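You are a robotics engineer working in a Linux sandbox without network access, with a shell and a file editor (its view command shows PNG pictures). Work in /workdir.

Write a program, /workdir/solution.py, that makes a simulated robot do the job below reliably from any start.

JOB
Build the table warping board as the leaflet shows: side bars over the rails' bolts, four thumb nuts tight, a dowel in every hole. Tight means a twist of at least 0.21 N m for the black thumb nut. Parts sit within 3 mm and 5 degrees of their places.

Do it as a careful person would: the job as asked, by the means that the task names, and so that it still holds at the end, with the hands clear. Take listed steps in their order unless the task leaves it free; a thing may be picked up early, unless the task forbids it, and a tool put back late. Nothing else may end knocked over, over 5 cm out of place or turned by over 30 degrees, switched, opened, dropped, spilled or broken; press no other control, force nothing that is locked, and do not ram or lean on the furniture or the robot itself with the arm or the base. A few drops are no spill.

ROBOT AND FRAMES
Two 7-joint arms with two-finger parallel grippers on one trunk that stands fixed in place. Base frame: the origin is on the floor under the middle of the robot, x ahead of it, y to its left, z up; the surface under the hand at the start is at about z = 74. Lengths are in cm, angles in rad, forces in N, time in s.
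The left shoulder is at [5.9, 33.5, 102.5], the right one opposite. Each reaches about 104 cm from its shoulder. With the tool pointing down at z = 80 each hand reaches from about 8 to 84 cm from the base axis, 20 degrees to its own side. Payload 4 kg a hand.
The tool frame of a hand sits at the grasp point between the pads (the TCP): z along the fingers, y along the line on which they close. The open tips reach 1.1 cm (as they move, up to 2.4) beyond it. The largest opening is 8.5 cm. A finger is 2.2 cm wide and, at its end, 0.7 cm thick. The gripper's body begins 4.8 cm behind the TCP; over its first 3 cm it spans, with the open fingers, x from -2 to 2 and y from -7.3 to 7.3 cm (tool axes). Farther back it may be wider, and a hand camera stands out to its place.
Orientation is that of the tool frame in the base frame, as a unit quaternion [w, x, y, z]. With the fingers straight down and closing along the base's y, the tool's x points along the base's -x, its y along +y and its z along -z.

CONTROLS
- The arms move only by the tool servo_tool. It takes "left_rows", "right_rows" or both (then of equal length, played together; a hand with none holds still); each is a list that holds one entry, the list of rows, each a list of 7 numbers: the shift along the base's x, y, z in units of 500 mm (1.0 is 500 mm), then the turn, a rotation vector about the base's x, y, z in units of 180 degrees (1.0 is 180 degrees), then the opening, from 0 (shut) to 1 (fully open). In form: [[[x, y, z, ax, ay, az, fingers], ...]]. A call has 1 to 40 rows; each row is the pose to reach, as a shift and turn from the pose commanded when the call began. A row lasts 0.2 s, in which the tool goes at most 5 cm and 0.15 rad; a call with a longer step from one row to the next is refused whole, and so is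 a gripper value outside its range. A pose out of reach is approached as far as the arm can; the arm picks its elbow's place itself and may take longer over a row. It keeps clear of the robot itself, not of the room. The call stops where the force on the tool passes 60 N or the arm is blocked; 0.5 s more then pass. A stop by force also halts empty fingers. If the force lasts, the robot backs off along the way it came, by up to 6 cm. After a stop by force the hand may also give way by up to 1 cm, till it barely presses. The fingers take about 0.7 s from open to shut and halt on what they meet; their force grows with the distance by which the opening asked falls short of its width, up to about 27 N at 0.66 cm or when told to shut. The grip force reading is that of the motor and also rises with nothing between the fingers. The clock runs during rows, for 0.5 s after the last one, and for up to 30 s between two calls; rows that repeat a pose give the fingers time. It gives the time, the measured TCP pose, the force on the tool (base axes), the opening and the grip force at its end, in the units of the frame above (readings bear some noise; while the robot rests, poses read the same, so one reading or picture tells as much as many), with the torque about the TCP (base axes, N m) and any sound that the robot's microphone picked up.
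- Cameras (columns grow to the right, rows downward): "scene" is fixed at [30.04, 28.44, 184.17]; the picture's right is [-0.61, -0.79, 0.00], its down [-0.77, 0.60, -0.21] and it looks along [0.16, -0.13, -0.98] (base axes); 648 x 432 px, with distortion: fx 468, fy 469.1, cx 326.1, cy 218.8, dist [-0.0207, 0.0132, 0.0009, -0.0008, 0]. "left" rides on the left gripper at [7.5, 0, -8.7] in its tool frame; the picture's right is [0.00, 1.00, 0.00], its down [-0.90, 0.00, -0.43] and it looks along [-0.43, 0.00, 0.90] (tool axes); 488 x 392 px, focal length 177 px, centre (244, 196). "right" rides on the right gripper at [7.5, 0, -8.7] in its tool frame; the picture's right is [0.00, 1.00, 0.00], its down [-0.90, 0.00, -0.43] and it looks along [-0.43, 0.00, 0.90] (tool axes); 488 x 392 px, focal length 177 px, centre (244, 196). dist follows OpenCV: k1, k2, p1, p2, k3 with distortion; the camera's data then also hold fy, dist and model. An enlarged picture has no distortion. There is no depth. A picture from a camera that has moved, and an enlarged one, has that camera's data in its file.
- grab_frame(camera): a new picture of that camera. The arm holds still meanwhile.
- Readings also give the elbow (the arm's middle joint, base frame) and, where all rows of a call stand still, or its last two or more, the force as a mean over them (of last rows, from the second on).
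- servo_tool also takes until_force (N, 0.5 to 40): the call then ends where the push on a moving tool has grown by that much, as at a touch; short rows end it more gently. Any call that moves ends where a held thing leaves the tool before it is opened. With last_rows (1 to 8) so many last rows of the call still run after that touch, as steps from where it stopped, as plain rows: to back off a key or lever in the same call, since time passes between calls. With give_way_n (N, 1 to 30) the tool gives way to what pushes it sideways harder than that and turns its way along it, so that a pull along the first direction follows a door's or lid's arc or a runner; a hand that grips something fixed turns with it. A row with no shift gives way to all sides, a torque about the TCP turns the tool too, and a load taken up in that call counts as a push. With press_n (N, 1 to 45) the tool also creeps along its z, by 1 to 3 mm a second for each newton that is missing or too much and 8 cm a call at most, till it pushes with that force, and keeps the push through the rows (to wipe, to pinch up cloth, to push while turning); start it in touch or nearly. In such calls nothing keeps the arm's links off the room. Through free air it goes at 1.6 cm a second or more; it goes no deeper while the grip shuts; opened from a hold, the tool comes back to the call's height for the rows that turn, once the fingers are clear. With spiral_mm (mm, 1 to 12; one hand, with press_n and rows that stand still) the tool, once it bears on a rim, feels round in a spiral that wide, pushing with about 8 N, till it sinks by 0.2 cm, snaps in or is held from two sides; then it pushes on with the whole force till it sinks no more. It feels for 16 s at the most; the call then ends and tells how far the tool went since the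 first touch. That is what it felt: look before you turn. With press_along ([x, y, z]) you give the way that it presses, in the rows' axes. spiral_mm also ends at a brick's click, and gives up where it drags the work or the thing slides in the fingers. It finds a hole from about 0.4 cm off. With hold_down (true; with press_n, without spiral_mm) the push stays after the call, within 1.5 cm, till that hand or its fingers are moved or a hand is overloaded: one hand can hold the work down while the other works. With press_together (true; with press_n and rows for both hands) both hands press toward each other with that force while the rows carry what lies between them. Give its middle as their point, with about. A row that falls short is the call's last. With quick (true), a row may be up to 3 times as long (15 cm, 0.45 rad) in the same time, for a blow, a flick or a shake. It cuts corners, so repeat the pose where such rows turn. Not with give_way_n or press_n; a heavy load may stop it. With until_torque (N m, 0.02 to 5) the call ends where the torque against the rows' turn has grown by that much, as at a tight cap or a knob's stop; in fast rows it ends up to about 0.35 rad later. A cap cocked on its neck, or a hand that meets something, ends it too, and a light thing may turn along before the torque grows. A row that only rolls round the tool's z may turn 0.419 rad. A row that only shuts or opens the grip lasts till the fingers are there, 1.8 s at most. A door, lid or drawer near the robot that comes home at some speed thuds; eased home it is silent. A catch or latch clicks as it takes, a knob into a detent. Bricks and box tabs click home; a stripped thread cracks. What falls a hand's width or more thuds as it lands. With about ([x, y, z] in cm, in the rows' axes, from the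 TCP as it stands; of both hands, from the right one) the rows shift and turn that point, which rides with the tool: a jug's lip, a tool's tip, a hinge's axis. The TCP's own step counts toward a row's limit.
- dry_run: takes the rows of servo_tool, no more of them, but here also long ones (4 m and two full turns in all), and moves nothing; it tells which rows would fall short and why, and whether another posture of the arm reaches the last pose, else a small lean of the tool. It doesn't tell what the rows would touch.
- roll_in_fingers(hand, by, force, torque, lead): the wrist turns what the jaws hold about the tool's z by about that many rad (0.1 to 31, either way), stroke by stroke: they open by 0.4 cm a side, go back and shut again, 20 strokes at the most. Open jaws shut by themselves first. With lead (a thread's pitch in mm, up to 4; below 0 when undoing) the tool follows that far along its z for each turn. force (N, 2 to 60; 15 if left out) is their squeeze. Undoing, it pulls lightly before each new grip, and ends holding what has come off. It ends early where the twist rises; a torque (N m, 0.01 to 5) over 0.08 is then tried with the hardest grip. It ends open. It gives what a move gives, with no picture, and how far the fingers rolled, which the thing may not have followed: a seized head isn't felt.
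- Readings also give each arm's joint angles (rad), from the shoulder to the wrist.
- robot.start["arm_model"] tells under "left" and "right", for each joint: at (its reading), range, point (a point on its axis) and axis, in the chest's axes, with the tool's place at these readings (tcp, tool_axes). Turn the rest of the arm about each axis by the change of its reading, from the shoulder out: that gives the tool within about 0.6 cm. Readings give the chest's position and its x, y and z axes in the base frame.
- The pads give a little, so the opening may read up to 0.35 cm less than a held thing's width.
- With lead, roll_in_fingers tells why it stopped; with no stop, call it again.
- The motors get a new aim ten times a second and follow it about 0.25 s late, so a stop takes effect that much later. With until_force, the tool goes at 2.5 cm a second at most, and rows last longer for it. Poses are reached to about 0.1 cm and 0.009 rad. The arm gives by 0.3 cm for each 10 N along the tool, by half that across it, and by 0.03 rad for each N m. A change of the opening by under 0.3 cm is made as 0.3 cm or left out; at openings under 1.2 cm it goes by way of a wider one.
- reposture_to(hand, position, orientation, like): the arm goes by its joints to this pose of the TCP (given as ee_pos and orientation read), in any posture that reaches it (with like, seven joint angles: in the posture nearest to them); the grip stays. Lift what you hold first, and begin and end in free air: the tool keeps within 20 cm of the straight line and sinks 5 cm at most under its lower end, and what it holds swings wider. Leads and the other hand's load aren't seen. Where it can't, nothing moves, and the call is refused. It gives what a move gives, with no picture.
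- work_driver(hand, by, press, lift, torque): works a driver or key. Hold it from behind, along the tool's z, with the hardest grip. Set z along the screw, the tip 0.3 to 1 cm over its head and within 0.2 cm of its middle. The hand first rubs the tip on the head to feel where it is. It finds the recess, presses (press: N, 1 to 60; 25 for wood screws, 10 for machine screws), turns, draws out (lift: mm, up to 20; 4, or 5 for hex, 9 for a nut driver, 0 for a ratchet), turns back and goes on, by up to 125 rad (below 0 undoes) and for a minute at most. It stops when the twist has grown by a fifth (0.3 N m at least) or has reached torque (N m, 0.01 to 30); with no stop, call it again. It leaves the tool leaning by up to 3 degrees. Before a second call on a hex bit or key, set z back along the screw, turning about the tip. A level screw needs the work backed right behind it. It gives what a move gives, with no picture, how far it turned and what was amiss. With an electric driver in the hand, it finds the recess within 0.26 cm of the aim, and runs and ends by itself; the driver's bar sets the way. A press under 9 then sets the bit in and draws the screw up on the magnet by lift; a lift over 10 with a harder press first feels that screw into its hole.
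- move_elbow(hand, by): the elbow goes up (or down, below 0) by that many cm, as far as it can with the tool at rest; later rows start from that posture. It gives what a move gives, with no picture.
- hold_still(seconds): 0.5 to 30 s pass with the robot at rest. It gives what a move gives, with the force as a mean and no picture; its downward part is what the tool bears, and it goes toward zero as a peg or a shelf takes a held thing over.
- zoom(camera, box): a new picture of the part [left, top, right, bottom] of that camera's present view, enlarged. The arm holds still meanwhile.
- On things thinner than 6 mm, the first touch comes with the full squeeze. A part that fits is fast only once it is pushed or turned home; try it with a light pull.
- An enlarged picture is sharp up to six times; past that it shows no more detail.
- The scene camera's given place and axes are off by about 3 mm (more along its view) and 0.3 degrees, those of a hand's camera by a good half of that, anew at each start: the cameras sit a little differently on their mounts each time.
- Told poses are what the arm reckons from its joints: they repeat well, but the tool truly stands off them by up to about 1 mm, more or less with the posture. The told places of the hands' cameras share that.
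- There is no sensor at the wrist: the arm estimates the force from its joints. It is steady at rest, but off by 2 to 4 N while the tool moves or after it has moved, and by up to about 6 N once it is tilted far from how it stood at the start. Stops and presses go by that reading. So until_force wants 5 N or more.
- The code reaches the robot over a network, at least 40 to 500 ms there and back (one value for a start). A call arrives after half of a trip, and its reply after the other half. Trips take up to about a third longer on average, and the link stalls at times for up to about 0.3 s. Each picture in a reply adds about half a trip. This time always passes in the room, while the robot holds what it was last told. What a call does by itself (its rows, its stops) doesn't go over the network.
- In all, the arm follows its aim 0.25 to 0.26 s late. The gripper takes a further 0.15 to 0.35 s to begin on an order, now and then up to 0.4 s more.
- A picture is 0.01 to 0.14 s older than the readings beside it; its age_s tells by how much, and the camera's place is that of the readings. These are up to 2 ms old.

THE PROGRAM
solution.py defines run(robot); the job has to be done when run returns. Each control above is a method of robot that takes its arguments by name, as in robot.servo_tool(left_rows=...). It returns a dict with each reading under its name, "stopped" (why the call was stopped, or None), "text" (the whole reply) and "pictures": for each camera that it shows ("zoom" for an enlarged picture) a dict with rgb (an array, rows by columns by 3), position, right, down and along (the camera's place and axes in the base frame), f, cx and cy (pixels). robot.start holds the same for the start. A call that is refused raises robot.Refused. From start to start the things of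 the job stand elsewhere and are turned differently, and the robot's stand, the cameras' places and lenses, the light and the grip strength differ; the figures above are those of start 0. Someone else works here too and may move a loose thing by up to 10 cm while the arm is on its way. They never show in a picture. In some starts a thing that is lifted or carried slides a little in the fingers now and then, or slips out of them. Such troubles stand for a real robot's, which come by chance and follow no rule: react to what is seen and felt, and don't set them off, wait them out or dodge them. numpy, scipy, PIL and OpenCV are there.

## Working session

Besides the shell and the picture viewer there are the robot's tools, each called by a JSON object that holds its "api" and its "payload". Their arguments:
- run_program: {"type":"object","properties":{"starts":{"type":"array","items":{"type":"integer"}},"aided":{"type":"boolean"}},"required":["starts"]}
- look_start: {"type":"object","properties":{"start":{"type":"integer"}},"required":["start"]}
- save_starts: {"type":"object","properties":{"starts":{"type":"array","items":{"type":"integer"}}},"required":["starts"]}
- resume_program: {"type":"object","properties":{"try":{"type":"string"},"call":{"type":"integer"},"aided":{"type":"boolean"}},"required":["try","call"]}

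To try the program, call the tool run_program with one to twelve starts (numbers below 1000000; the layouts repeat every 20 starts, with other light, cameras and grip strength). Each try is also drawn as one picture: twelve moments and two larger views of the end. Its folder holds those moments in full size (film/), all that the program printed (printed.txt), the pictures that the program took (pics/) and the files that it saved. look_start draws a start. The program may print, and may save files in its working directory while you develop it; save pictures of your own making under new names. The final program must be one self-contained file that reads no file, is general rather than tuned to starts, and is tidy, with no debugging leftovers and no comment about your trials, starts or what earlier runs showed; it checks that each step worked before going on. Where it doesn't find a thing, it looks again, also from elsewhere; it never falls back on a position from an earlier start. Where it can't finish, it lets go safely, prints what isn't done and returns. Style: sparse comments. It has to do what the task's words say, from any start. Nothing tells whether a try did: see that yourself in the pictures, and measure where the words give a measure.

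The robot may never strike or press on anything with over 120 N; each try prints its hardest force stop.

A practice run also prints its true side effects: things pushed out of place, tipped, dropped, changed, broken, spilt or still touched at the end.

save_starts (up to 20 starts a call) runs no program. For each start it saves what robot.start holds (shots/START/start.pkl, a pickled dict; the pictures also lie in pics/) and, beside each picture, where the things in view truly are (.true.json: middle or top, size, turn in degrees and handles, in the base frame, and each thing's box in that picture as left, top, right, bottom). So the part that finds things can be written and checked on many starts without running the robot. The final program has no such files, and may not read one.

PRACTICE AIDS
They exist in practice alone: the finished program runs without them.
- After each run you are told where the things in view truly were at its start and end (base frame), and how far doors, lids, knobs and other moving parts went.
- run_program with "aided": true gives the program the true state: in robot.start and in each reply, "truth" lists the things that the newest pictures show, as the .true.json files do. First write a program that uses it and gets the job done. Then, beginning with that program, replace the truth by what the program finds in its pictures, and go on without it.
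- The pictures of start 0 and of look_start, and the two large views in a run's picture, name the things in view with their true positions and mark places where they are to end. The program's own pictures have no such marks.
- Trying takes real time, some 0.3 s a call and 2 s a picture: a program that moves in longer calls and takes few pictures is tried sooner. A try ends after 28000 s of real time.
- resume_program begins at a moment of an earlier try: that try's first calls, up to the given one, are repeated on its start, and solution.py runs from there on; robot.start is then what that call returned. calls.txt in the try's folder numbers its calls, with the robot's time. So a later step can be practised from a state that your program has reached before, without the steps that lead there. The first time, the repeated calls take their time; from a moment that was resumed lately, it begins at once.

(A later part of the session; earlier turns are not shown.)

```bash
cd /workdir && cat src/e_dowels.py src/f_plan.py
```

```text
# A dowel is given by its two ends; the second is the one that is gripped, GRASP_DEPTH in from it.
DOWEL_LENGTH, DOWEL_RADIUS, GRASP_DEPTH, HOLE_DEPTH, RACK_FOOT = 11.0, 0.6, 1.5, 1.8, 0.8
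DOWEL_WEIGHTS = np.array([0.5, 0.25, 0.25])


def upright(tops, length=DOWEL_LENGTH - HOLE_DEPTH):
    """The ends of standing dowels, as far as they are out of their holes."""
    return np.asarray(tops)[..., None, :] - [length * UP, 0 * UP]


def dowel_marks(view):
    """The tint, a lightness in which dowels stand out from what they lie on, and where the hue suits them."""
    rgb = blurred(view.rgb, max(view.f / 700, 0.6))
    hue = (redness(rgb) > -0.05) & (redness(rgb) < 0.38) & (greenness(rgb) < 0.28)
    return tint(rgb).astype(np.float32), np.dstack([np.log(rgb @ [0.4, 0.2, 0.4] + 6), hue]).astype(np.float32)


def dowel_match(view, ends, gap, pale):
    """For dowels between these ends (n x 2 x 3), how clearly their sides and each of their ends show (up to 1).

    Where the light falls on a dowel it is pale; else any change of colour counts."""
    marks = dowel_marks(view)[pale]

    def marks_at(points):
        return pick_pixels(marks, view.project(points).reshape(len(ends), -1, 2)).reshape(*points.shape[:-1], -1)

    def contrast(points, ways):
        inner, outer = marks_at(points - gap * ways), marks_at(points + gap * ways)
        if pale:
            return np.clip((inner[..., 0] - outer[..., 0]) / 0.15, -0.3, 1) * inner[..., 1]
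        return np.tanh(np.sum((inner - outer) ** 2, -1) / 0.6)

    axes, sights = normalised(ends - ends[:, ::-1]), normalised(ends - view.origin)
    across = normalised(np.cross(axes[:, :1], sights[:, :1]))
    spine = np.linspace(ends[:, 0], ends[:, 1], 14, axis=1)[:, 1:-1]
    sides = np.minimum(*(contrast(spine + DOWEL_RADIUS * way, way) for way in (across, -across)))
    slant = np.sum(axes * sights, -1, keepdims=True)
    along, slant, across = normalised(axes - slant * sights)[:, :, None], np.abs(slant)[..., None], across[:, None]
    cos, sin = (wave(np.linspace(-1, 1, 7))[:, None] for wave in (np.cos, np.sin))
    rims = ends[:, :, None] + 0.48 * (cos * slant * along + sin * across)
    tips = contrast(rims, normalised(cos * along + sin * slant * across)).mean(2)
    if not pale:
        beyond = marks_at(rims[:, :, 3:4] + along * [[0.3], [-0.25], [-0.5], [-0.75]])
        odd = np.sum((beyond - np.median(marks_at(spine), 1)[:, None, None])[..., 1:] ** 2, -1)
        alike = 1 / (1 + (odd / 3) ** 2)
        tips *= alike[..., 1:].min(2) * (1 - 0.35 * alike[..., 0])
    return np.c_[sides.mean(1), tips]


def dowel_scores(views, ends, gap, pale):
    chunks = np.array_split(ends, len(ends) // 8000 + 1)
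    return np.vstack([np.mean([dowel_match(view, chunk, gap, pale) for view in views], 0) for chunk in chunks])


def fit_dowel(views, ends, shift, tilt, across=(0.6, 0.8, 0), pale=False):
    """Finds a dowel near these ends, given how far off its grasp point and its lean may be (y lies across).

    Also tells how clearly its sides and ends show."""
    axis, length = normalised(ends[1] - ends[0]), np.linalg.norm(ends[1] - ends[0])
    side = normalised(np.cross(across, axis))
    start = Pose(ends[1] - GRASP_DEPTH * axis, np.c_[side, np.cross(axis, side), axis])
    local = upright(GRASP_DEPTH * UP, length)
    skin = np.vstack([radius * circle(36) + local[0] + height * UP
                      for radius, height in ((0.46, 0), (0.6, 0.3), (0.6, length - 0.3), (0.46, length))])
    freedom = np.r_[np.broadcast_to(shift, 3), np.broadcast_to(tilt, 2), 0.001]
    change, draws = np.zeros(6), freedom * np.random.default_rng(0).normal(size=(3000, 6))
    for share, gap in ((1.3, 0.3), (0.6, 0.18), (0.3, 0.1)):
        trials = change + share * draws
        axes = Rotation.from_rotvec(trials[:, 3:]).apply(UP)
        scores = dowel_scores(views, start(trials[:, None, :3] + local[:, 2:] * axes[:, None]), gap, pale)
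        change = trials[np.argmax(scores @ DOWEL_WEIGHTS - 0.005 * np.sum((trials / freedom) ** 2, 1))]
    pose, _ = fit_body(views, lambda view, at: outline(view, at(skin), 0.4), start, freedom, (0.15, 0.07), change)
    return pose(local), np.maximum(dowel_scores(views, pose(local)[None], 0.25 if pale else 0.12, pale)[0], 0)


def spot_standing_dowels(views, centre, half):
    """Tops at the height of the centre on which all the views agree, best first."""
    step = 0.2
    grid, scores = plane_grid(centre, half, step), []
    for view in views:
        light, hue = np.moveaxis(np.nan_to_num(view.sample(grid, dowel_marks(view)[1])), -1, 0)
        rise = ring_mean(light, 0, 0.4 / step) - np.sort(shifted_round(light, 0.95 / step, 16), 0)[8:11].mean(0)
        body = dowel_scores([view], upright(grid.reshape(-1, 3)), 0.3, True) @ [0.4, 0.3, 0.3]
        scores.append((np.clip(rise / 0.2, -0.3, 1) * ring_mean(hue, 0, 0.4 / step) + body.reshape(hue.shape)) / 2)
    score = blurred((np.mean(scores, 0) + np.min(scores, 0)) / 2, 0.7)
    cells = peaks(score, 0.33, 19)
    log("tops", score[cells])
    return grid[cells]


def pale_ridges(view, centre, half):
    """Middles and directions of strips as wide as a dowel at the height of the centre, best first."""
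    marks, found, ridges = dowel_marks(view)[1], [], []
    for yaw in np.arange(0, PI, 0.08):
        grid = Pose.flat(centre, yaw)(plane_grid(np.zeros(3), half, 0.2))
        light, hue = np.moveaxis(np.nan_to_num(view.sample(grid, marks)), -1, 0)
        ridge = np.clip((light - np.maximum(np.roll(light, 5, 1), np.roll(light, -5, 1))) / 0.2, 0, 1) * hue
        score = blurred(ndimage.uniform_filter1d(ridge, 45, 0), 1.5)
        cells = peaks(score, 0.25, (41, 7))
        found += [(value, point, yaw) for value, point in zip(score[cells], grid[cells])]
    for _, point, yaw in sorted(found, key=lambda entry: -entry[0]):
        if all(np.any(np.abs(other.inverse()(point)[:2]) > [6, 0.9]) for other in ridges):
            ridges.append(Pose.flat(point, yaw))
    return ridges


def spot_fallen_dowels(views, centre, half):
    """The ends of what looks like dowels that lie or lean around the centre, best first."""
    found, eye = [], views[0].origin
    slide, rise, slope = (values.reshape(-1, 1, 1) for values in np.meshgrid(
        np.arange(-3, 3.1, 0.5), np.arange(-1.2, 6, 0.3), np.arange(-1.2, 1.21, 0.06)))
    for ridge in pale_ridges(views[0], at_height(centre, TABLE + 1.8), half)[:30]:
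        way, sight = ridge.axes[:, 0], (eye - ridge.pos) / (eye - ridge.pos)[2]
        axes = np.cos(slope) * way + np.sin(slope) * normalised(sight - sight @ way * way)
        trials = ridge.pos + slide * way + rise * sight + axes * [[-DOWEL_LENGTH / 2], [DOWEL_LENGTH / 2]]
        trials = trials[np.abs(trials[:, :, 2].min(1) - TABLE - 1.9) < 1.7]
        scores = dowel_scores(views, trials, 0.4, True) @ DOWEL_WEIGHTS
        if scores.max() > 0.4:
            ends, shown = fit_dowel(views, trials[scores.argmax()], 0.3, 0.04, pale=True)
            found.append((shown[0] * shown.prod(), ends))
    log("fallen?", sorted([round(score, 2) for score, _ in found])[::-1][:4])
    return [ends for score, ends in sorted(found, key=lambda entry: -entry[0]) if score > 0.12]


# Places in the frame of the head rail; the bolts are listed in the order in which they get their nuts.
MIDDLE, FOOT_PLACE = Pose.flat([0, -12, 0], 0), Pose.flat([0, -24, 0], 0)
BAR_PLACES = {"right": Pose.flat([16, -12, 0], PI / 2), "left": Pose.flat([-16, -12, 0], PI / 2)}
BOLTS = (("head", "right"), ("foot", "right"), ("head", "left"), ("foot", "left"))
SHAPES = {"head": HEAD, "right": BAR, "left": BAR, "foot": FOOT}


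def frame_shape():
    """The joined frame, about its middle."""
    shape = Shape("frame", 36.0, [])
    for name, place in {"head": Pose.flat([0, 0, 0], 0), "foot": FOOT_PLACE, **BAR_PLACES}.items():
        part, place = SHAPES[name], MIDDLE.inverse() * place
        use = part.uppermost
        shape.add(place(part.points[use]), part.normals[use] @ place.axes.T, part.drops[use], part.groups[use])
    return shape


FRAME = frame_shape()


def bolt_place(rail, bar):
    return np.array([16.0 if bar == "right" else -16.0, 0.0 if rail == "head" else -24.0, THICK])


class Ground:
    """Where the table has been seen bare."""
    STEP = 0.25

    def __init__(self, z):
        self.grid = plane_grid([50, 10, z], (45, 75), self.STEP)
        self.bare = np.zeros(self.grid.shape[:2], bool)

    def add(self, view):
        near = np.linalg.norm(self.grid - view.origin, axis=-1) < 70
        self.bare |= ndimage.binary_opening(near & bare_table(view, self.grid, 0.8), iterations=2)

    def room(self, head):
        """Distance from each cell to what is not bare (below zero inside), once the head rail is away."""
        local = np.abs(head.inverse()(self.grid))
        bare = self.bare | (local[..., 0] < HEAD.length / 2 + 1.0) & (local[..., 1] < 3.6)
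        specks, count = ndimage.label(~bare)
        bare |= np.isin(specks, np.flatnonzero(np.bincount(specks.ravel(), minlength=count) < 30))
        return self.STEP * (ndimage.distance_transform_edt(bare) - ndimage.distance_transform_edt(~bare))

    def backdrop(self, head, x):
        """What stands beyond x, as cylinders that rise steeply from its edge."""
        points, depth = self.grid[::8, ::8], -self.room(head)[::8, ::8]
        near = (points[..., 0] > x) & (depth > 0) & (depth < 14)
        return cylinders(points[near] + (1 + 2 * depth[near, None]) * UP, 1.2)

    def at(self, image, points):
        cells = np.round((points[..., :2] - self.grid[0, 0, :2]) / self.STEP).astype(int)
        return image[np.clip(cells[..., 0], 0, image.shape[0] - 1), np.clip(cells[..., 1], 0, image.shape[1] - 1)]


def choose_site(ground, head, dowels, arms):
    """The pose of the head rail that leaves most room around the board and has all bolts within reach."""
    lines = (([-16, 0], [16, 0], 4.0), ([-16, -24], [16, -24], 3.0), ([16, -24], [16, 0], 2.8),
             ([-16, -24], [-16, 0], 2.7), ([-17.5, -25.5], [17.5, -25.5], 1.2), ([17.5, -25.5], [17.5, 1.5], 1.2),
             ([-17.5, -25.5], [-17.5, 1.5], 1.2), ([16, -14], [16, -10], 4.2))
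    spots = np.vstack([np.linspace([*a, 0], [*b, 0], 17) for a, b, _ in lines])
    needs, room = np.repeat([need for _, _, need in lines], 17), ground.room(head)
    bolts = np.array([bolt_place(*bolt) for bolt in BOLTS])
    handles = np.array([[0, 0, 0], FOOT_PLACE.pos] + [place.pos for place in BAR_PLACES.values()])

    def spare(places, yaw):
        def world(points):
            return places[:, None] + points @ about_z(yaw).T

        margins = [(ground.at(room, world(spots)) - needs).min(1),
                   np.max([arm.reach_margin(world(bolts) + 2.7 * UP) for arm in arms], 0).min(1),
                   arms[0].reach_margin(world(handles) + 3 * UP).min(1)]
        if len(dowels):
            margins.append(apart(world(np.vstack([bolts, handles]))[:, :, None], dowels).min((1, 2)) - 7.8)
        return np.min(margins, 0)

    if spare(head.pos[None], head.yaw)[0] > 0.6 and abs(wrap(head.yaw + PI / 2)) < 0.4 and head.tilt < 0.015:
        return Pose.flat(head.pos, head.yaw)
    places = plane_grid([55, 15, ground.grid[0, 0, 2]], (15, 22), 0.5).reshape(-1, 3)
    options = []
    for yaw in np.linspace(-0.3, 0.3, 21) - PI / 2:
        margin = spare(places, yaw)
        worth = np.minimum(margin, 1.5) - 0.02 * apart(places, head.pos) - abs(yaw + PI / 2)
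        options.append((worth.max(), Pose.flat(places[worth.argmax()], yaw)))
    return max(options, key=lambda option: option[0])[1]


def hand_skin(opening):
    """Points on the fingers, knuckles, body and camera, from the middle of the fingertips."""
    jaw = opening / 2
    boxes = [(-1.1, 1.1, jaw, jaw + 0.7, 0, 0), (-1.1, 1.1, jaw, jaw + 1.35, 0.65, 2.8),
             (-1.4, 1.4, jaw, jaw + 3.2, 3.9, 4.7), (-2, 2, 0, jaw + 4, 5.5, 6.4), (-2, 2, 0, 7.0, 7.2, 11),
             (-5.5, -3, 0, 1.7, 10.3, 14), (6.3, 9.9, 0, 1.6, 10.4, 13), (-3.8, 3.8, 0, 3.8, 11.9, 18)]
    points = []
    for x0, x1, y0, y1, low, high in boxes:
        spans = [np.linspace(a, b, int((b - a) / step) + 2) for a, b, step in ((x0, x1, 1), (y0, y1, 1), (low, high, 2))]
        points += [(x, side * y, -h) for x, y, h in itertools.product(*spans) for side in (-1, 1)
                   if x in (x0, x1) or y in (y0, y1) or h == low]
    return np.unique(points, axis=0)


def room_at(points, obstacles, headroom):
    """For each point, the level gap to the upright cylinders (x, y, radius, top) that come up to its height."""
    obstacles = obstacles[obstacles[:, 3] + headroom > points[:, 2].min()]
    gaps = cdist(points[:, :2], obstacles[:, :2]) - obstacles[:, 2]
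    return np.where(points[:, 2:] < obstacles[:, 3] + headroom, gaps, np.inf).min(1, initial=5.0)


def clearance(skin, tips, angles, obstacles, headroom=0.4):
    """Level gap between the hand and the obstacles as it comes straight down."""
    return room_at(tips + skin @ tool_axes(angles).T, obstacles[apart(obstacles, tips) < 22], headroom).min()


def detours(start, end):
    """The straight way and ways that swing out to either side of it, but not toward the table's edge."""
    way = end - start
    aside = np.r_[unit(np.arctan2(way[1], way[0]) + PI / 2), 0, 0, 0]
    turns = [start + share * way + swing * aside for share in (0.0, 0.25, 0.5) for swing in (-20, -12, -6, 6, 12, 20)]
    return [[end]] + [[turn, end] for turn in turns if turn[0] > min(start[0], end[0], 36)]


def low_route(waypoints, body, obstacles):
    """Poses along the waypoints that keep the body (points in the tool's frame) just clear of all that is under it."""
    poses = [waypoints[0]]
    for a, b in zip(waypoints, waypoints[1:]):
        count = int(max(apart(a, b) / 2.0, np.abs(b - a)[3:].sum() / 0.1)) + 1
        poses += list(np.linspace(a, b, count + 1)[1:])
    poses = np.array(poses)
    for pose in poses:
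        points = at_height(pose, 0) + body @ tool_axes(pose[3:]).T
        near = obstacles[apart(obstacles, pose) < apart(points, pose).max() + 4]
        under = np.where(cdist(points[:, :2], near[:, :2]) < near[:, 2] + 1.0, near[:, 3], 0)
        pose[2] = (under.max(1, initial=TABLE + 1.2) - points[:, 2]).max() + 1.0
    poses[:, 2] = ndimage.maximum_filter1d(poses[:, 2], 3)
    return poses


def cylinders(tops, radius):
    tops = np.reshape(tops, (-1, 3))
    return np.c_[tops[:, :2], np.full(len(tops), radius), tops[:, 2]]
```

```bash
cd /workdir && cat src/g_bench.py src/h_frame.py
```

```text
CLEAR_HEIGHT = 90.5
LOOKOUTS = np.array([(44, 45), (44, 15), (44, -20), (58, 45), (58, 15), (58, -20), (32, 15), (34, -16), (34, 50),
                     (44, 68), (44, -42)], float)
RACK_TOP = TABLE + RACK_FOOT + DOWEL_LENGTH


def attempt(step, recover, tries):
    """Runs a step until it goes through without trouble."""
    for count in range(tries):
        try:
            if count:
                recover()
            return step()
        except Trouble as trouble:
            log("TROUBLE", trouble)
            if count == tries - 1:
                raise


class Bench:
    """The two arms and what is known of the things on the table."""

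    def __init__(self, robot):
        self.robot = robot
        self.arms = self.left, self.right = Arm(robot, "left"), Arm(robot, "right")
        self.left.partner, self.right.partner = self.right, self.left
        self.beams = {}
        self.rack, self.rack_body = np.zeros((0, 3)), np.zeros((0, 3))
        self.standing, self.nuts, self.backdrop = np.zeros((0, 3)), np.zeros((0, 4)), np.zeros((0, 4))

    @property
    def middle(self):
        return self.beams["head"] * MIDDLE

    def over_frame(self, points, margin=0.0):
        return np.all(np.abs(self.middle.inverse()(points))[:, :2] < np.add([18, 14], margin), 1)

    def nearest_arm(self, point):
        return max(self.arms, key=lambda arm: min(arm.reach_margin(point), 6) + 2 * arm.calibrated
                   - 0.01 * apart(arm.pos, point))

    def lookout(self, place):
        """Takes a hand high over a place, or as near to that as it gets."""
        arm = self.left if place[1] > 0 else self.right
        arm.travel(arm.pose(at_height(place, 108), PI), 100, opening=FULL_OPENING)
        return arm

    def lookouts(self, near):
        """Takes a hand to one lookout after the other, the nearest first."""
        for place in LOOKOUTS[np.argsort(apart(LOOKOUTS, near))]:
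            yield self.lookout(place)

    def let_go(self):
        """Sets down whatever the hands hold and takes them up."""
        for arm in self.arms:
            if arm.holds:
                arm.move(rest=5)
            if arm.holds:
                arm.lower(TABLE + 2.7, speed=2.5)
                arm.grip(arm.width + 1.2)
            if arm.pos[2] < CLEAR_HEIGHT:
                arm.rise(CLEAR_HEIGHT - arm.aim[2])

    def carry(self, arm, load, routes, skip=None):
        """Takes the load (points in the tool's frame) by the lowest of the routes, so that it could not fall far."""
        width, obstacles = arm.width, self.obstacles(skip)
        body = np.vstack([np.reshape(load, (-1, 3)), hand_skin(width) + tip_depth(width) * UP])
        for again in (False, True):
            if again:
                arm.unwind()
            poses = min((low_route([arm.aim, *route], body, obstacles) for route in routes),
                        key=lambda poses: np.sum(poses[:, 2] - poses[:, 2].min() + 4)
                        + 100 * sum(not arm.at_ease(pose) for pose in poses))
            log("carry", len(poses), poses[:, 2].round(1).tolist())
            arrived = arm.follow(poses[:1], speed=5)
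            arm.check_hold(width, "load")
            arrived = arrived and arm.follow(poses[1:], speed=12)
            arm.check_hold(width, "load")
            if arrived:
                return
            if arm.reply["stopped"] or skip:
                break
        raise Trouble("a load could not be brought along its way")

    def drag(self, arm, pose, stroke):
        """Sets the shut fingertips on top of a thing and draws it along."""
        arm.go(pose + [0, 0, 1.2, 0, 0, 0], CLEAR_HEIGHT, opening=0, speed=12)
        arm.lower(pose[2] - 1.0, speed=1.0)
        arm.rise(-0.2)
        arm.move(arm.aim[:3] + stroke, speed=2, until_force=20)
        arm.rise(3, speed=4)

    def pick_out(self, name, views):
        """The best match for a beam in the pictures that is not one of the other beams."""
        shape = SHAPES[name]
        taken = [pose(SHAPES[other].spine()) for other, pose in self.beams.items() if other != name]
        found = [result for view in views for result in find_beams(view, shape, TABLE + BOARD / 2)]
        for score, pose in sorted(found, key=lambda result: -result[0]):
            spine = pose(shape.spine())[:, None]
            if score > 0.7 and all(np.median(apart(spine, other).min(1)) > 2 for other in taken):
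                return pose
        return None

    def measure(self, arm, name, pose):
        """A beam's exact pose from close above, or None if it is not there."""
        shape = SHAPES[name]
        arm.go(arm.viewpoint(pose(THICK * UP), 16, arm.yaw_near(pose.pos, pose.yaw + PI / 2, PI)), CLEAR_HEIGHT)
        view = arm.look(pose(shape.corners), 2.0)
        covered = shape is not BAR and any(
            apart(bar(BAR.spine())[:, None], pose(shape.spine()[[0, -1]])).min() < 1.5
            for other, bar in self.beams.items() if other in BAR_PLACES)
        return fit_beam(view, shape, pose, covered)

    def locate(self, name):
        """Looks for a beam where it was last seen, then all around."""
        last = self.beams.get(name)
        pose = last and self.measure(self.left, name, last)
        lookouts = self.lookouts(last.pos if last else LOOKOUTS[0])
        while pose is None:
            arm = next(lookouts, None)
            if arm is None:
                raise Trouble(f"the {SHAPES[name].name} is nowhere to be seen")
            guess = self.pick_out(name, [arm.look()])
            pose = guess and self.measure(self.left, name, guess)
        log("located", name, pose.pos.round(3).tolist(), np.degrees(pose.yaw).round(2), round(pose.tilt, 3))
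        self.beams[name] = pose
        return pose

    def view_frame(self, arm, margin=1.5):
        middle = self.middle
        yaw = arm.yaw_near(middle.pos, middle.yaw + PI / 2, PI)
        arm.go(arm.viewpoint(middle(THICK * UP), 27, yaw, 3.5), CLEAR_HEIGHT, opening=FULL_OPENING)
        return arm.look(middle([[x, y, THICK] for x in (-18, 18) for y in (-14, 14)]), margin)

    def measure_frame(self, view, bars):
        """Measures the rails and these bars against each other in one picture; tells whether all were there."""
        names, poses, found = ("head", "foot", *bars), {}, True
        for name in names:
            shape, pose = SHAPES[name], self.beams[name]
            pose = best_near(view, shape, Pose.flat(at_height(pose.pos, TABLE), pose.yaw))
            poses[name], inliers = fit_edges(view, shape, pose, LEVEL, shape.uppermost if bars else None)
            found &= borne_out(shape, inliers) and abs(poses[name].pos[2] - TABLE) < 0.45
        if found:
            level = np.mean([poses[name].pos[2] for name in bars or names])
            for name, pose in poses.items():
                self.beams[name] = fit_edges(view, SHAPES[name], Pose.flat(at_height(pose.pos, level), pose.yaw),
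                                             ON_TABLE, SHAPES[name].uppermost, (0.15, 0.1))[0]
        log("frame", found, self.beams["head"].pos.round(2).tolist(), np.degrees(self.beams["head"].yaw).round(2), *[(name, (self.beams["head"].inverse() * self.beams[name]).pos[:2].round(2).tolist(), float(np.degrees(wrap(self.beams[name].yaw - self.beams["head"].yaw, PI / 2)).round(2))) for name in names[1:]])
        return found

    def follow_frame(self):
        """Finds the joined frame anew, close to where it was or else farther off; gives the picture."""
        arm, searches = self.nearest_arm(self.middle(30 * UP)), ((12.0, 0.8), (3.0, 0.3), (0.6, 0.15))
        for margin, first in ((1.5, 1), (13, 0)):
            view, pose = self.view_frame(arm, margin), self.middle
            for reach, step in searches[first:]:
                pose = best_near(view, FRAME, pose, reach, step)
            pose, inliers = fit_edges(view, FRAME, pose, reaches=(0.3, 0.2))
            log("follow", first, pose.pos, np.degrees(pose.yaw).round(2), inliers[FRAME.groups < 0].mean())
            if inliers[FRAME.groups < 0].mean() > 0.65 and abs(pose.pos[2] - TABLE) < 0.45:
                change = pose * self.middle.inverse()
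                self.beams.update({name: change * beam for name, beam in self.beams.items()})
                return view
        raise Trouble("the frame is not where it was")

    def foot_errors(self):
        """How far the foot rail's bolts are off their places, along and across the head rail."""
        bolts = [[16, 0, 0], [-16, 0, 0]]
        return np.abs((self.beams["head"].inverse() * self.beams["foot"])(bolts) - FOOT_PLACE(bolts)).max(0)[:2]

    def survey(self):
        """Gets a first idea of where everything is; gives the pictures."""
        views = [View(arm.lens, arm.pos, arm.mount) for arm in self.arms]
        views += [self.lookout(place).look() for place in LOOKOUTS[2::-1]]
        for name in SHAPES:
            pose = self.pick_out(name, views[3:])
            if pose is not None:
                self.beams[name] = pose
        return views

    def around(self, point, distance, half):
        """Pictures of a place from three sides."""
        arm, views = self.nearest_arm(point + distance * UP), []
        pose = arm.viewpoint(point, distance)
        for shift in ((0, 0, 0), (-8, 7, 0), (-8, -7, 0)):
            arm.travel(pose + np.r_[tool_axes((pose[3], 0, 0)) @ shift, 0, 0, 0], CLEAR_HEIGHT, opening=FULL_OPENING)
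            views.append(arm.look(point, half))
        return views

    def scan_rack(self, centre):
        """Notes the dowels that stand around a place, apart from those in the frame."""
        for _ in range(2):
            centre = at_height(centre, RACK_TOP)
            tops = spot_standing_dowels(self.around(centre, 19, 14), centre, 16)
            if self.beams.get("foot") and len(self.standing):
                tops = tops[~self.over_frame(tops)]
            self.rack = tops[apart(tops, np.median(tops, 0)) < 15] if len(tops) else tops
            log("rack", len(self.rack), self.rack[:, :2].round(1).tolist())
            if not len(self.rack) or apart(self.rack.mean(0), centre) < 7:
                break
            centre = self.rack.mean(0)
        for a, b in itertools.combinations_with_replacement(self.rack, 2):
            if apart(a, b) < 7 and apart(self.rack_body, (a + b) / 2).min(initial=9) > 1:
                self.rack_body = np.vstack([self.rack_body, at_height((a + b) / 2, TABLE + 2.6)])

    def find_rack(self):
        """Looks for the rack where it was last seen, then all around."""
        last = self.rack_body.mean(0) if len(self.rack_body) else LOOKOUTS[2]
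        for place in (last, *LOOKOUTS[np.argsort(apart(LOOKOUTS, last))]):
            self.scan_rack(place)
            if len(self.rack):
                return
        raise Trouble("no dowel is to be seen")

    def note_nut(self, top, score=2.0):
        """Keeps the place of what may be a loose nut and how much it looks like one."""
        self.nuts = np.vstack([self.nuts[apart(self.nuts, top) > 2], np.r_[top, score]])

    def spot_nuts(self, arm):
        """Notes what looks like a nut in enlarged pictures from where the hand is."""
        tall = self.backdrop[self.backdrop[:, 3] > TABLE + 6]
        for ahead, aside in itertools.product((11, -5), (-9, 9)):
            view = arm.look(at_height(arm.pos + [ahead, aside, 0], TABLE), 12)
            for top, score in zip(*spot_nuts(view, TABLE + 1.8)):
                known = self.nuts[apart(self.nuts, top) <= 2, 3].max(initial=0.7)
                if score > known and top[0] > 20 and apart(tall, top).min(initial=9) > 1.5:
                    log("nut?", top, score)
                    self.note_nut(top, score)

    def obstacles(self, skip=None):
        """Everything known as upright cylinders."""
        parts = [self.dowels(), self.backdrop, cylinders(self.rack_body, 2.7),
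                 cylinders(self.nuts[self.nuts[:, 3] > 0.85, :3] + 0.2 * UP, NUT_RADIUS + 0.2)]
        for name, pose in self.beams.items():
            if name != skip:
                parts.append(cylinders(pose(SHAPES[name].spine()), 2.1))
                if name not in BAR_PLACES:
                    parts.append(cylinders(pose([[x, 0, THICK + NUT_HEIGHT] for x in (-16, 16)]), NUT_RADIUS))
        return np.vstack(parts)

    def dowels(self):
        return cylinders(np.vstack([self.rack, self.standing]), DOWEL_RADIUS + 0.05)


class FrameWork:
    """Lays out the rails and sets the side bars over their bolts."""

    def __init__(self, bench):
        self.bench, self.arm, self.beams = bench, bench.left, bench.beams
        self.site, self.unfinished = None, None
        self.laid, self.homes, self.trim = [], {}, np.zeros(3)

    def build(self):
        bench = self.bench
        ground = Ground(TABLE)
        for view in bench.survey():
            ground.add(view)
        bench.find_rack()
        bench.spot_nuts(bench.lookout(bench.rack.mean(0) - [8, 0, 0]))
        attempt(lambda: calibrate(self.arm, bench.locate("right"), CLEAR_HEIGHT), bench.let_go, 3)
        head = bench.locate("head")
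        self.site = choose_site(ground, head, bench.rack, bench.arms)
        log("site", self.site.pos, np.degrees(self.site.yaw))
        if "left" in self.beams and self.beams["left"].pos[1] < self.beams["right"].pos[1]:
            self.beams.update(left=self.beams["right"], right=self.beams["left"])
        for _ in range(16):
            if attempt(self.advance, bench.let_go, 8):
                bench.backdrop = ground.backdrop(head, self.site.pos[0] + 4)
                return
        raise Trouble("the frame does not come together")

    def advance(self):
        """Does the next thing that the frame lacks; tells whether it is complete."""
        bench = self.bench
        if self.unfinished:
            bench.locate(self.unfinished[0])
            self.shift(*self.unfinished)
        in_place = "foot" in self.beams and bench.foot_errors().max() < 1
        if not (in_place and bench.measure_frame(bench.view_frame(self.arm), self.laid)):
            for name in ("head", "foot", *self.laid):
                bench.locate(name)
        self.laid = [name for name in self.laid if self.seated(name)]
        loose = [name for name in BAR_PLACES if name not in self.laid]
        amiss = self.rail_amiss()
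        if amiss:
            rails = np.vstack([self.beams[rail](HEAD.spine()) for rail in ("head", "foot")] + [amiss[1](HEAD.spine())])
            for name in loose:
                if name in self.homes and apart(bench.locate(name)(BAR.spine())[:, None], rails).min() < 4.5:
                    return self.shift(name, self.homes[name])
            return self.shift(*amiss)
        if loose:
            name = loose[0]
            self.homes.setdefault(name, bench.locate(name))
            first, second = self.bolts(name)
            self.shift(name, Pose.flat((first + second) / 2, np.arctan2(*(first - second)[1::-1])), True)
        return not loose

    def bolts(self, bar):
        return np.array([self.beams[rail](BAR_PLACES[bar].pos * [1, 0, 0]) for rail in ("head", "foot")])

    def seated(self, bar):
        ends = self.beams[bar]([[-12, 0, 0], [12, 0, 0]])
        return apart(ends[:, None], self.bolts(bar)).min(0).max() < 0.3 and ends[:, 2].max() < TABLE + 0.6

    def rail_amiss(self):
        """A rail that is not in its place, with that place; None if both are."""
        head = self.beams["head"]
        if not self.laid and (apart(head(HEAD.corners), self.site(HEAD.corners)).max() > 0.7 or head.tilt > 0.012):
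            return "head", self.site
        along, across = self.bench.foot_errors()
        if along < 0.15 and across < (0.08, 0.14, 0.25)[len(self.laid)]:
            return None
        if max(along, across) < 0.4 and not self.homes:
            self.trim -= 0.6 * ((head.inverse() * self.beams["foot"]).pos - FOOT_PLACE.pos) * [1, 1, 0]
        return "foot", head * FOOT_PLACE * Pose.flat(self.trim, 0)

    def shift(self, name, goal, over_bolts=False):
        """Takes a beam to its goal."""
        arm, shape, pose = self.arm, SHAPES[name], self.beams[name]
        self.unfinished = name, goal, over_bolts
        goals = [goal, goal * Pose.flat([0, 0, 0], PI)] if shape is BAR else [goal]
        yaws = arm.yaw_near(pose.pos, pose.yaw, PI) + np.array([-PI, 0, PI])

        def strain(option):
            turn = wrap(option[1].yaw - pose.yaw) + option[2]
            ends = option[0] - arm.easy_yaw(pose.pos), option[0] + turn - arm.easy_yaw(goal.pos)
            return np.abs(ends).max() + 0.2 * abs(turn)

        yaw, goal, extra = min(itertools.product(yaws, goals, (0, -2 * PI, 2 * PI)), key=strain)
        held = self.pick(name, yaw)
        end = arm.pose_for(goal, held, yaw + wrap(goal.yaw - pose.yaw) + extra)
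        if name == "foot" and self.laid:
            arm.go(end, speed=2)
        else:
            self.carry(name, held, end)
            held = arm.hand.inverse() * fit_held_beam(arm.look(arm.pos - UP, 9), shape, arm.hand * held)
            self.set_down(shape, goal, held, over_bolts)
        self.beams[name], self.unfinished = goal, None
        if over_bolts:
            self.laid.append(name)
        arm.grip(5.0)
        arm.rise(5)

    def pick(self, name, yaw):
        """Grips a beam by its middle, or near that where there is more room; gives its pose in the hand."""
        arm, shape, pose = self.arm, SHAPES[name], self.beams[name]
        pose = pose if pose.tilt > 0.02 else Pose.flat(pose.pos, pose.yaw)
        axes = pose.axes @ tool_axes((PI * round(wrap(yaw - pose.yaw) / PI), 0, 0))
        angles, obstacles = tool_angles(axes, yaw), self.bench.obstacles(skip=name)

        def worth(option):
            tips = pose([option[0], 0, 0.85])
            reach = arm.reach_margin(tips + tip_depth(4) * UP, angles)
            return min(clearance(hand_skin(option[1]), tips, angles, obstacles), reach, 0.3) - 0.02 * abs(option[0])

        offset, opening = max(itertools.product((0, 2, -2, 4, -4, 6, -6), (5.6, 4.7)), key=worth)
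        tips = pose([offset, 0, 0.85])
        grasp = tips - tip_depth(4) * axes[:, 2]
        arm.go(np.r_[grasp - 3 * axes[:, 2], angles], CLEAR_HEIGHT, opening=opening)
        if not shows(arm.look(tips, 9), shape, pose):
            raise Trouble(f"the {shape.name} has moved")
        if arm.lower(grasp, speed=2.5, force=8) > 0.4:
            raise Trouble(f"something is in the way at the {shape.name}")
        arm.grip(0)
        arm.check_hold(4.0, shape.name)
        held = arm.hand.inverse() * pose
        return Pose(held.pos * [1, 0, 1], np.round(held.axes))

    def carry(self, name, held, end):
        """Carries a beam to above its goal, and turns it where the frame leaves room."""
        arm, shape = self.arm, SHAPES[name]
        start, legs = np.r_[arm.aim[:4], 0, 0], []
        turning = abs(end[3] - start[3]) > 0.7
        if turning or abs(end[1] - start[1]) > 15:
            x, y = (self.site([0, -16, 0]) if turning else end)[:2]
            legs = [np.r_[x, start[1:]], np.r_[x, y, start[2:]], np.r_[x, y, end[2:]]]
        along = np.arange(-shape.length / 2, shape.length / 2 + 0.1)
        try:
            self.bench.carry(arm, held([(x, y, 0) for x in along for y in (-2, 2)]), [[start, *legs, end]], name)
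        finally:
            self.beams[name] = Pose.flat(at_height(arm.hand(held.pos), TABLE), (arm.hand * held).yaw)

    def set_down(self, shape, goal, held, over_bolts):
        arm = self.arm
        target = arm.pose_for(goal, held)
        hover = 0.4 + (BOLT_TOP - LAP) * over_bolts
        arm.settle(target + [0, 0, hover, 0, 0, 0], held(shape.spine()[[0, -1]]), 0.05, speed=6)
        gap = arm.lower(target[2] - 0.3, speed=1.2) - 0.3
        log("down", gap)
        for _ in range(2):
            if over_bolts and arm.pos[2] > target[2] + 0.4:
                arm.move(press_n=10, spiral_mm=3, rest=2)
                log("spiral", arm.pos[2] - target[2])
```

```bash
cd /workdir && cat src/i_nuts.py
```

```text
NUT_WIDTH, NUT_LEAD, NUT_TURNS = 2.68, 0.1, 42.0
NUT_TORQUES = (0.33, 0.29, 0.26)
NUT_BODY = np.vstack([NUT_RADIUS * circle(8) - depth * UP for depth in (0, NUT_HEIGHT)])
# How far the fingertips go past the middle of a nut, and how far they are shifted upward along their width.
BITES = ((0.55, 0), (0.3, 0), (0.12, 0), (0.12, 0.3), (0.08, 0.6))
# Let go at these tilts, a nut settles upright, from the sixth on its edge, and at the last one upside down.
RELAY_TILTS = np.array([0, 3, -3, 5, -5, 10, -10, 12, -12, 20]) * PI / 20
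# The pitch is that of the hand against the nut, the gap that between the hand and other things.
NutGrasp = namedtuple("NutGrasp", "arm opening pose pitch gap")


class NutWork:
    """Sets the thumb nuts on the bolts and runs them tight."""

    def __init__(self, bench):
        self.bench, self.beams = bench, bench.beams
        self.brought, self.threaded, self.blocked = set(), set(), []
        self.skins = {opening: hand_skin(opening) for opening in (4.2, 3.4)}

    def fit_all(self):
        bench = self.bench
        attempt(lambda: calibrate(bench.right, bench.locate("right"), CLEAR_HEIGHT), bench.let_go, 3)
        bench.find_rack()
        for bolt in BOLTS:
            attempt(lambda: self.fit(bolt), self.recover, 8)

    def recover(self):
        """Looks for the nut where the lower hand is."""
        place = min(self.bench.arms, key=lambda arm: arm.pos[2]).pos
        self.bench.let_go()
        self.bench.spot_nuts(self.bench.lookout(np.maximum(place - [3, 0, 0], [32, -40, 0])))

    def follow_beams(self):
        self.bench.measure_frame(self.bench.follow_frame(), BAR_PLACES)

    def fit(self, bolt):
        self.follow_beams()
        for _ in range(8):
            if bolt not in self.brought:
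                self.bring(bolt)
        self.tighten(bolt)
        for _ in range(3):
            if len(self.brought) > 1 or self.square(bolt):
                break

    def bolt_point(self, bolt):
        """Where a bolt passes the upper face of its bar."""
        rail, bar = bolt
        on_rail = self.beams[rail](bolt_place("head", bar))
        on_bar = self.beams[bar]([12 * np.sign(self.beams[bar].inverse()(on_rail)[0]), 0, THICK])
        return at_height(on_bar + np.clip(on_rail - on_bar, -0.1, 0.1) / 2, TABLE + THICK)

    def examine(self, arm, point, level=False):
        """The pose of the nut near a point, from two pictures; None if there is no nut."""
        arm.go(arm.viewpoint(point, 15.5, ahead=5.5), CLEAR_HEIGHT, opening=FULL_OPENING)
        views = [arm.look(point, 4.5)]
        spots = spots_near(views[0], point)
        nut, share = max((fit_nut(views, Pose.flat(top, 0), 0.5, 0.05) for top in spots), key=lambda fit: fit[1])
        log("nut 1", nut.pos, round(share, 2))
        if share < 0.55 and len(spots) == 1:
            return None
        eye = views[0].origin - arm.pos
        places = [at_height(nut.pos - eye + way, arm.aim[2]) for way in 7.5 * circle(8)]
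        places = [place for place in places if arm.reach_margin(place, arm.aim[3:]) > 0] or [arm.aim[:3]]

        def worth(place):
            sight = np.linspace(nut.pos, (nut.pos + place + eye) / 2, 6)
            return apart(sight[:, None], self.bench.dowels()).min(initial=3) + 0.5 * min(apart(place, arm.pos), 8)

        arm.move(max(places, key=worth))
        views.append(arm.look(nut.pos, 3.0))
        nut, share = fit_nut(views, nut, 0.5, 0.01) if level else fit_loose_nut(views, nut.pos)
        log("nut 2", nut(NUT_MIDDLE), round(np.arccos(nut.axes[2, 2].clip(-1, 1)), 3), round(share, 2))
        return nut if share > (0.58 if level else 0.68) and nut(NUT_MIDDLE)[2] > TABLE + 0.1 else None

    def loose_nuts(self, bolt):
        """Finds nuts one by one: the plain ones first, of those any on the frame, then what lies well for this bolt."""
        bench = self.bench
        places = bench.lookouts(bench.rack.mean(0) - [8, 0, 0])
        fitted = np.reshape([self.bolt_point(other) for other in self.brought], (-1, 3))
        passed, missing = fitted, len(BOLTS) - len(fitted)
        while missing:
            spots = bench.nuts[apart(bench.nuts[:, None], passed).min(1, initial=9) > 2]
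            if len(spots):
                far = apart(spots, bench.left.shoulder) * (1 if bolt[1] == "right" else -1)
                worth = far + 100 * bench.over_frame(spots[:, :3], 3) + 1000 * np.minimum(spots[:, 3], 1.15)
                point = spots[np.argmax(worth), :3]
                passed, bench.nuts = np.vstack([passed, point]), bench.nuts[apart(bench.nuts, point) > 0]
                arm = bench.nearest_arm(at_height(point, CLEAR_HEIGHT))
                nut = self.examine(arm, point)
                if nut is not None and apart(fitted, nut.pos).min(initial=9) > 1:
                    bench.note_nut(nut(NUT_MIDDLE) - NUT_MIDDLE)
                    passed, missing = np.vstack([passed, nut(NUT_MIDDLE)]), missing - 1
                    yield nut, self.surroundings(arm, nut(NUT_MIDDLE))
            elif (arm := next(places, None)) is not None:
                bench.spot_nuts(arm)
            else:
                return

    def surroundings(self, arm, middle):
        """The obstacles around a nut; what is not bare table is taken to be as high as the tray."""
        grid, known = plane_grid(at_height(middle, TABLE + BOARD), 5.0, 0.5), self.bench.obstacles()
        raised = ~bare_table(arm.look(middle, 6.0), grid, 2.0) & (apart(grid, middle) > NUT_RADIUS + 0.5)
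        return np.vstack([known[apart(known, middle) > 0.01], cylinders(grid[raised] - 0.25 * UP, 0.1)])

    def grasps(self, nut, obstacles):
        """The ways to take a nut across its rim, best first."""
        middle, options = nut(NUT_MIDDLE), []
        for pitch, spin, opening in itertools.product(np.arange(-20, 20) * PI / 20, np.arange(24) * PI / 12, self.skins):
            axes, skin = nut.axes @ tool_axes((spin, pitch, 0)), self.skins[opening]
            if axes[2, 2] > -0.66 or abs(axes[2, 1]) > 0.5:
                continue
            for depth, shift in BITES:
                tips = middle + axes @ [shift * np.sign(axes[2, 0]), 0, depth]
                if (tips + skin @ axes.T)[:, 2].min() < TABLE + 0.1:
                    continue
                gap = clearance(skin, tips, tool_angles(axes, 0), obstacles)
                gap -= sum(apart(tips, other.pos) < 1.5 and abs(axes[:, 1] @ other.axes[:, 1]) > 0.9
                           for other in self.blocked)
                worth = 4 * min(gap, 0.5) + depth - shift + 0.2 * opening - 1.5 * abs(wrap(pitch, PI / 2)) - abs(axes[2, 1])
                for arm in self.bench.arms:
                    pose = np.r_[tips - tip_depth(NUT_WIDTH) * axes[:, 2], tool_angles(axes, arm.easy_yaw(tips))]
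                    if arm.can_work(pose, CLEAR_HEIGHT):
                        options.append((worth - arm.effort(pose), NutGrasp(arm, opening, pose, pitch, gap)))
                if gap > 0.5:
                    break
        return [grasp for _, grasp in sorted(options, key=lambda option: -option[0])]

    def landings(self, point, tilt, obstacles, arm, pitch):
        """The poses, easiest first, in which a hand can set a nut on a bolt (no tilt given) or on the table."""
        pitch, found = wrap(pitch + (tilt or 0)), []
        if abs(pitch) > (0.32 if tilt is None else 0.8):
            return found
        for yaw in arm.easy_yaw(point) + np.array(sorted(np.linspace(-2.1, 2.1, 15), key=abs)):
            angles, tips = (yaw, pitch, 0), [point + UP + back * unit(yaw) for back in (0, 2)]
            poses = [facing(at, tip_depth(NUT_WIDTH), angles, 0) for at in tips]
            if (all(arm.can_work(pose, CLEAR_HEIGHT) for pose in poses)
                    and all(clearance(self.skins[4.2], at, angles, obstacles) > 0.8 for at in tips)):
                found.append(poses[0])
        return found

    def plan(self, bolt):
        """A nut and a way to take it to the bolt, or else into the frame, there to lie as nearly upright as may be."""
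        relays = self.bench.middle([[6, 0, 0], [0, 3, 0], [-6, 0, 0]])
        goals = [(self.bolt_point(bolt), None)] + [(point, tilt) for tilt in RELAY_TILTS for point in relays]
        best, best_gap = None, -np.inf
        for nut, obstacles in self.loose_nuts(bolt):
            grasps = self.grasps(nut, obstacles)
            for point, tilt in goals:
                near = self.bench.dowels() if tilt is None else obstacles
                landings = functools.lru_cache(None)(functools.partial(self.landings, point, tilt, near))
                for grasp in grasps:
                    ends = landings(grasp.arm, grasp.pitch) if grasp.gap > best_gap else ()
                    end = next((end for end in ends if grasp.arm.can_turn(grasp.pose, end)), None)
                    if end is not None:
                        best, best_gap = (nut, obstacles, grasp, point, end[3], tilt), grasp.gap
                        if best_gap > 0.15:
                            return best
        if best is None:
            raise Trouble("no thumb nut is to be seen within reach")
        return best

    def bring(self, bolt):
        nut, obstacles, grasp, point, yaw, tilt = self.plan(bolt)
        log("plan", grasp.arm.side, grasp.opening, grasp.pose[:3], np.degrees(grasp.pose[3:]).round(), round(grasp.pitch, 2), round(grasp.gap, 2), np.degrees(yaw).round(), point, tilt)
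        if grasp.gap < -0.2:
            return self.drag(nut, obstacles)
        arm, held = grasp.arm, self.pick(nut, grasp)
        if tilt is None:
            self.put_on(arm, held, point, yaw)
            self.brought.add(bolt)
        else:
            goal = nut_pose(point, yaw, tilt)
            goal.pos[2] += TABLE - goal(NUT_BODY)[:, 2].min()
            end = arm.pose_for(goal, held, yaw)
            self.bench.carry(arm, held(NUT_BODY), detours(arm.aim, end))
            arm.lower(end[2] - 0.3)
            self.bench.note_nut(at_height(point, TABLE + NUT_HEIGHT))
        arm.grip(4.0)
        arm.rise(3)

    def drag(self, nut, obstacles):
        """Slides a nut toward more room."""
        middle, heights, skin, options = nut(NUT_MIDDLE), nut(NUT_BODY)[:, 2], hand_skin(0), []
        for way, yaw, arm in itertools.product(circle(16), np.arange(8) * PI / 8, self.bench.arms):
            tips, angles = at_height(middle + 0.4 * way, heights.max()), (arm.yaw_near(middle, yaw, PI), 0, 0)
            pose = np.r_[tips + tip_depth(0) * UP, angles]
            if arm.can_work(pose, CLEAR_HEIGHT):
                gap = min(clearance(skin, tips + step * way, angles, obstacles, 0.1) for step in (0, 2, 4))
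                room = room_at(at_height(middle, heights.min()) + np.outer([1, 2.5, 4], way), obstacles, 0)
                options.append((8 * min(gap, 0.3) + np.minimum(room, 3).sum() - arm.effort(pose), arm, pose, 4 * way))
        _, arm, pose, stroke = max(options, key=lambda option: option[0])
        log("drag nut", arm.side, pose, stroke, _)
        self.bench.drag(arm, pose, stroke)
        self.bench.nuts = self.bench.nuts[apart(self.bench.nuts, middle) > 1]
        self.bench.note_nut(middle - NUT_MIDDLE + 0.8 * stroke)

    def pick(self, nut, grasp):
        """Grips a nut; gives its pose in the hand."""
        arm, across = grasp.arm, tool_axes(grasp.pose[3:])[:, 1]
        back = np.r_[UP - across[2] * across, 0, 0, 0]
        arm.go(grasp.pose + 3 * back, CLEAR_HEIGHT, opening=grasp.opening, speed=12)
        found, share = fit_nut([arm.look(nut.pos, 3.0)], nut, (0.4, 0.4, 0.05), 0.01)
        log("nut 3", found.pos - nut.pos, share)
        if share < 0.5:
            raise Trouble("the thumb nut has moved")
        pose = grasp.pose + np.r_[found.pos - nut.pos, 0, 0, 0]
        arm.go(pose + 1.6 * back, speed=6)
        if arm.lower(pose[:3], force=8) > 0.3:
            self.blocked.append(Pose(found(NUT_MIDDLE), arm.axes))
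            raise Trouble("something is in the way at the thumb nut")
        arm.grip(0)
        arm.check_hold(NUT_WIDTH, "thumb nut")
        self.bench.nuts = self.bench.nuts[apart(self.bench.nuts, nut(NUT_MIDDLE)) > 1]
        return Pose(arm.hand.inverse()(found.pos) * [1, 0, 1], tool_axes((0, grasp.pitch, 0)).T)

    def put_on(self, arm, held, point, yaw):
        """Carries the nut in the fingers to a bolt and lowers it over the tip."""
        def above(gap, back):
            top = point + (BOLT_TOP - THICK + NUT_HEIGHT + gap) * UP + back * unit(yaw)
            return arm.pose_for(Pose.flat(top, yaw), held, yaw)

        def see():
            arm.check_hold(NUT_WIDTH, "thumb nut")
            view = arm.look([point, arm.hand(held.pos)], 2.5)
            nut, share = fit_held_nut(view, arm.hand * held)
            log("in hand", (arm.hand * held).inverse()(nut.pos), round(nut.tilt, 3), round(share, 2), nut.pos - point)
            if share < 0.6:
                raise Trouble("the thumb nut cannot be made out in the fingers")
            return view, arm.hand.inverse() * nut

        def sunk():
            return arm.hand(held.pos)[2] < point[2] + BOLT_TOP - THICK + NUT_HEIGHT - 0.21

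        self.bench.carry(arm, held(NUT_BODY), detours(arm.aim, above(1.2, 2.0)))
        for _ in range(3):
            arm.go(above(1.2, 2.0), speed=6)
            view, held = see()
            before = point
            point, clear = fit_bolt(view, point)
            log("bolt", point - before, round(clear, 2))
            if clear < 0.5:
                raise Trouble("the bolt is not where it was")
            # The hand gives a little toward its camera as it presses.
            arm.settle(above(0.3, 0.04), [held(-NUT_HEIGHT * UP)], speed=6)
            arm.lower(above(-1.0, 0)[2], speed=1.0)
            log("nut down", arm.hand(held.pos)[2] - point[2] - 2.4)
            if not sunk():
                arm.move(press_n=8, spiral_mm=4, press_along=[0, 0, -1], rest=2)
                log("spiral", arm.hand(held.pos) - point - 2.4 * UP)
            held = see()[1]
            if sunk() and arm.hand(held.pos)[2] > point[2] + NUT_HEIGHT + 0.1 and apart(arm.hand(held.pos), point) < 1:
                return
            arm.rise(1.5, speed=4)
        raise Trouble("the thumb nut does not go over its bolt")

    def nut_on_bolt(self, bolt):
        """The arm that serves a bolt, and the pose of the nut on it."""
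        point = self.bolt_point(bolt) + 1.7 * UP
        arm = self.bench.nearest_arm(point + 1.4 * UP)
        nut = self.examine(arm, point, level=True)
        if nut is None or apart(nut.pos, point) > 1.1 or not -0.47 < nut.pos[2] - point[2] < 0.8:
            if bolt not in self.threaded:
                self.brought.discard(bolt)
            raise Trouble("the thumb nut is not on its bolt")
        log("on bolt", nut.pos - self.bolt_point(bolt))
        return arm, nut

    def over_nut(self, bolt):
        """Takes a hand down around the nut on a bolt; gives the arm and that pose."""
        arm, nut = self.nut_on_bolt(bolt)
        pose = arm.pose(nut.pos + (tip_depth(NUT_WIDTH) - 1.0) * UP, arm.easy_yaw(nut.pos) + 1.2)
        arm.go(pose + [0, 0, 1.8, 0, 0, 0], CLEAR_HEIGHT, opening=4.2, speed=12)
        if arm.lower(pose[2], force=8) > 0.3:
            raise Trouble("something is in the way at a bolt")
        return arm, pose

    def run_down(self, arm, pose, slack):
        """Turns a nut with at most this slack until it has twice stood the twist; gives how often it did."""
        total, stops, slips = 0.0, 0, 0
        while stops < 2 and slips < 6:
            arm.go(pose - [0, 0, min(total, slack) * NUT_LEAD / (2 * PI), 0, 0, 0], opening=4.2)
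            reply = self.bench.robot.roll_in_fingers(hand=arm.side, by=5.1, force=15, lead=10 * NUT_LEAD,
                                                     torque=NUT_TORQUES[min(slips, 2)])
            arm.read(reply, anew=True)
            arm.adopt()
            arm.opening = arm.width
            stop = reply["stopped"] or ""
            if stop and "twist" not in stop:
                raise Trouble(f"a thumb nut could not be turned ({stop})")
            total += abs(reply.get("fingers rolled", 0)) if stop else 5.1
            # A weak grip slips round a tight nut before the full twist is reached.
            slips += not stop and (stops > 0 or total > slack)
            stops += bool(stop)
            log("rolled", reply.get("fingers rolled"), round(total, 1), stops, slips, arm.pos - pose[:3])
        arm.rise(3, opening=4.2)
        return stops

    def tighten(self, bolt):
        stops = self.run_down(*self.over_nut(bolt), NUT_TURNS)
        if stops:
            self.threaded.add(bolt)
        down = self.nut_on_bolt(bolt)[1].pos[2] < self.bolt_point(bolt)[2] + NUT_HEIGHT + 0.26
        if down:
            self.threaded.add(bolt)
        if bolt not in self.threaded:
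            self.brought.discard(bolt)
        if stops < 2 or not down:
            raise Trouble("a thumb nut does not come tight")

    def square(self, bolt):
        """The first tight nut sets the frame's angles: if they are off, it is eased, moved and tightened again."""
        self.follow_beams()
        head = self.beams["head"]
        shear = head.inverse()(self.beams["foot"].pos)[0]
        if abs(shear) < 0.14:
            return True
        arm, pose = self.over_nut(bolt)
        arm.move(yaw=pose[3] - 1.2)
        arm.grip(0)
        arm.move(pose[:3] + 0.02 * UP, pose[3])
        pose[:3] += shear * head.axes[:, 0]
        arm.move(pose[:3], speed=1, rest=2)
        arm.grip(4.2)
        if self.run_down(arm, pose, 3.0) < 2:
            raise Trouble("a thumb nut does not come tight again")
        return False
```

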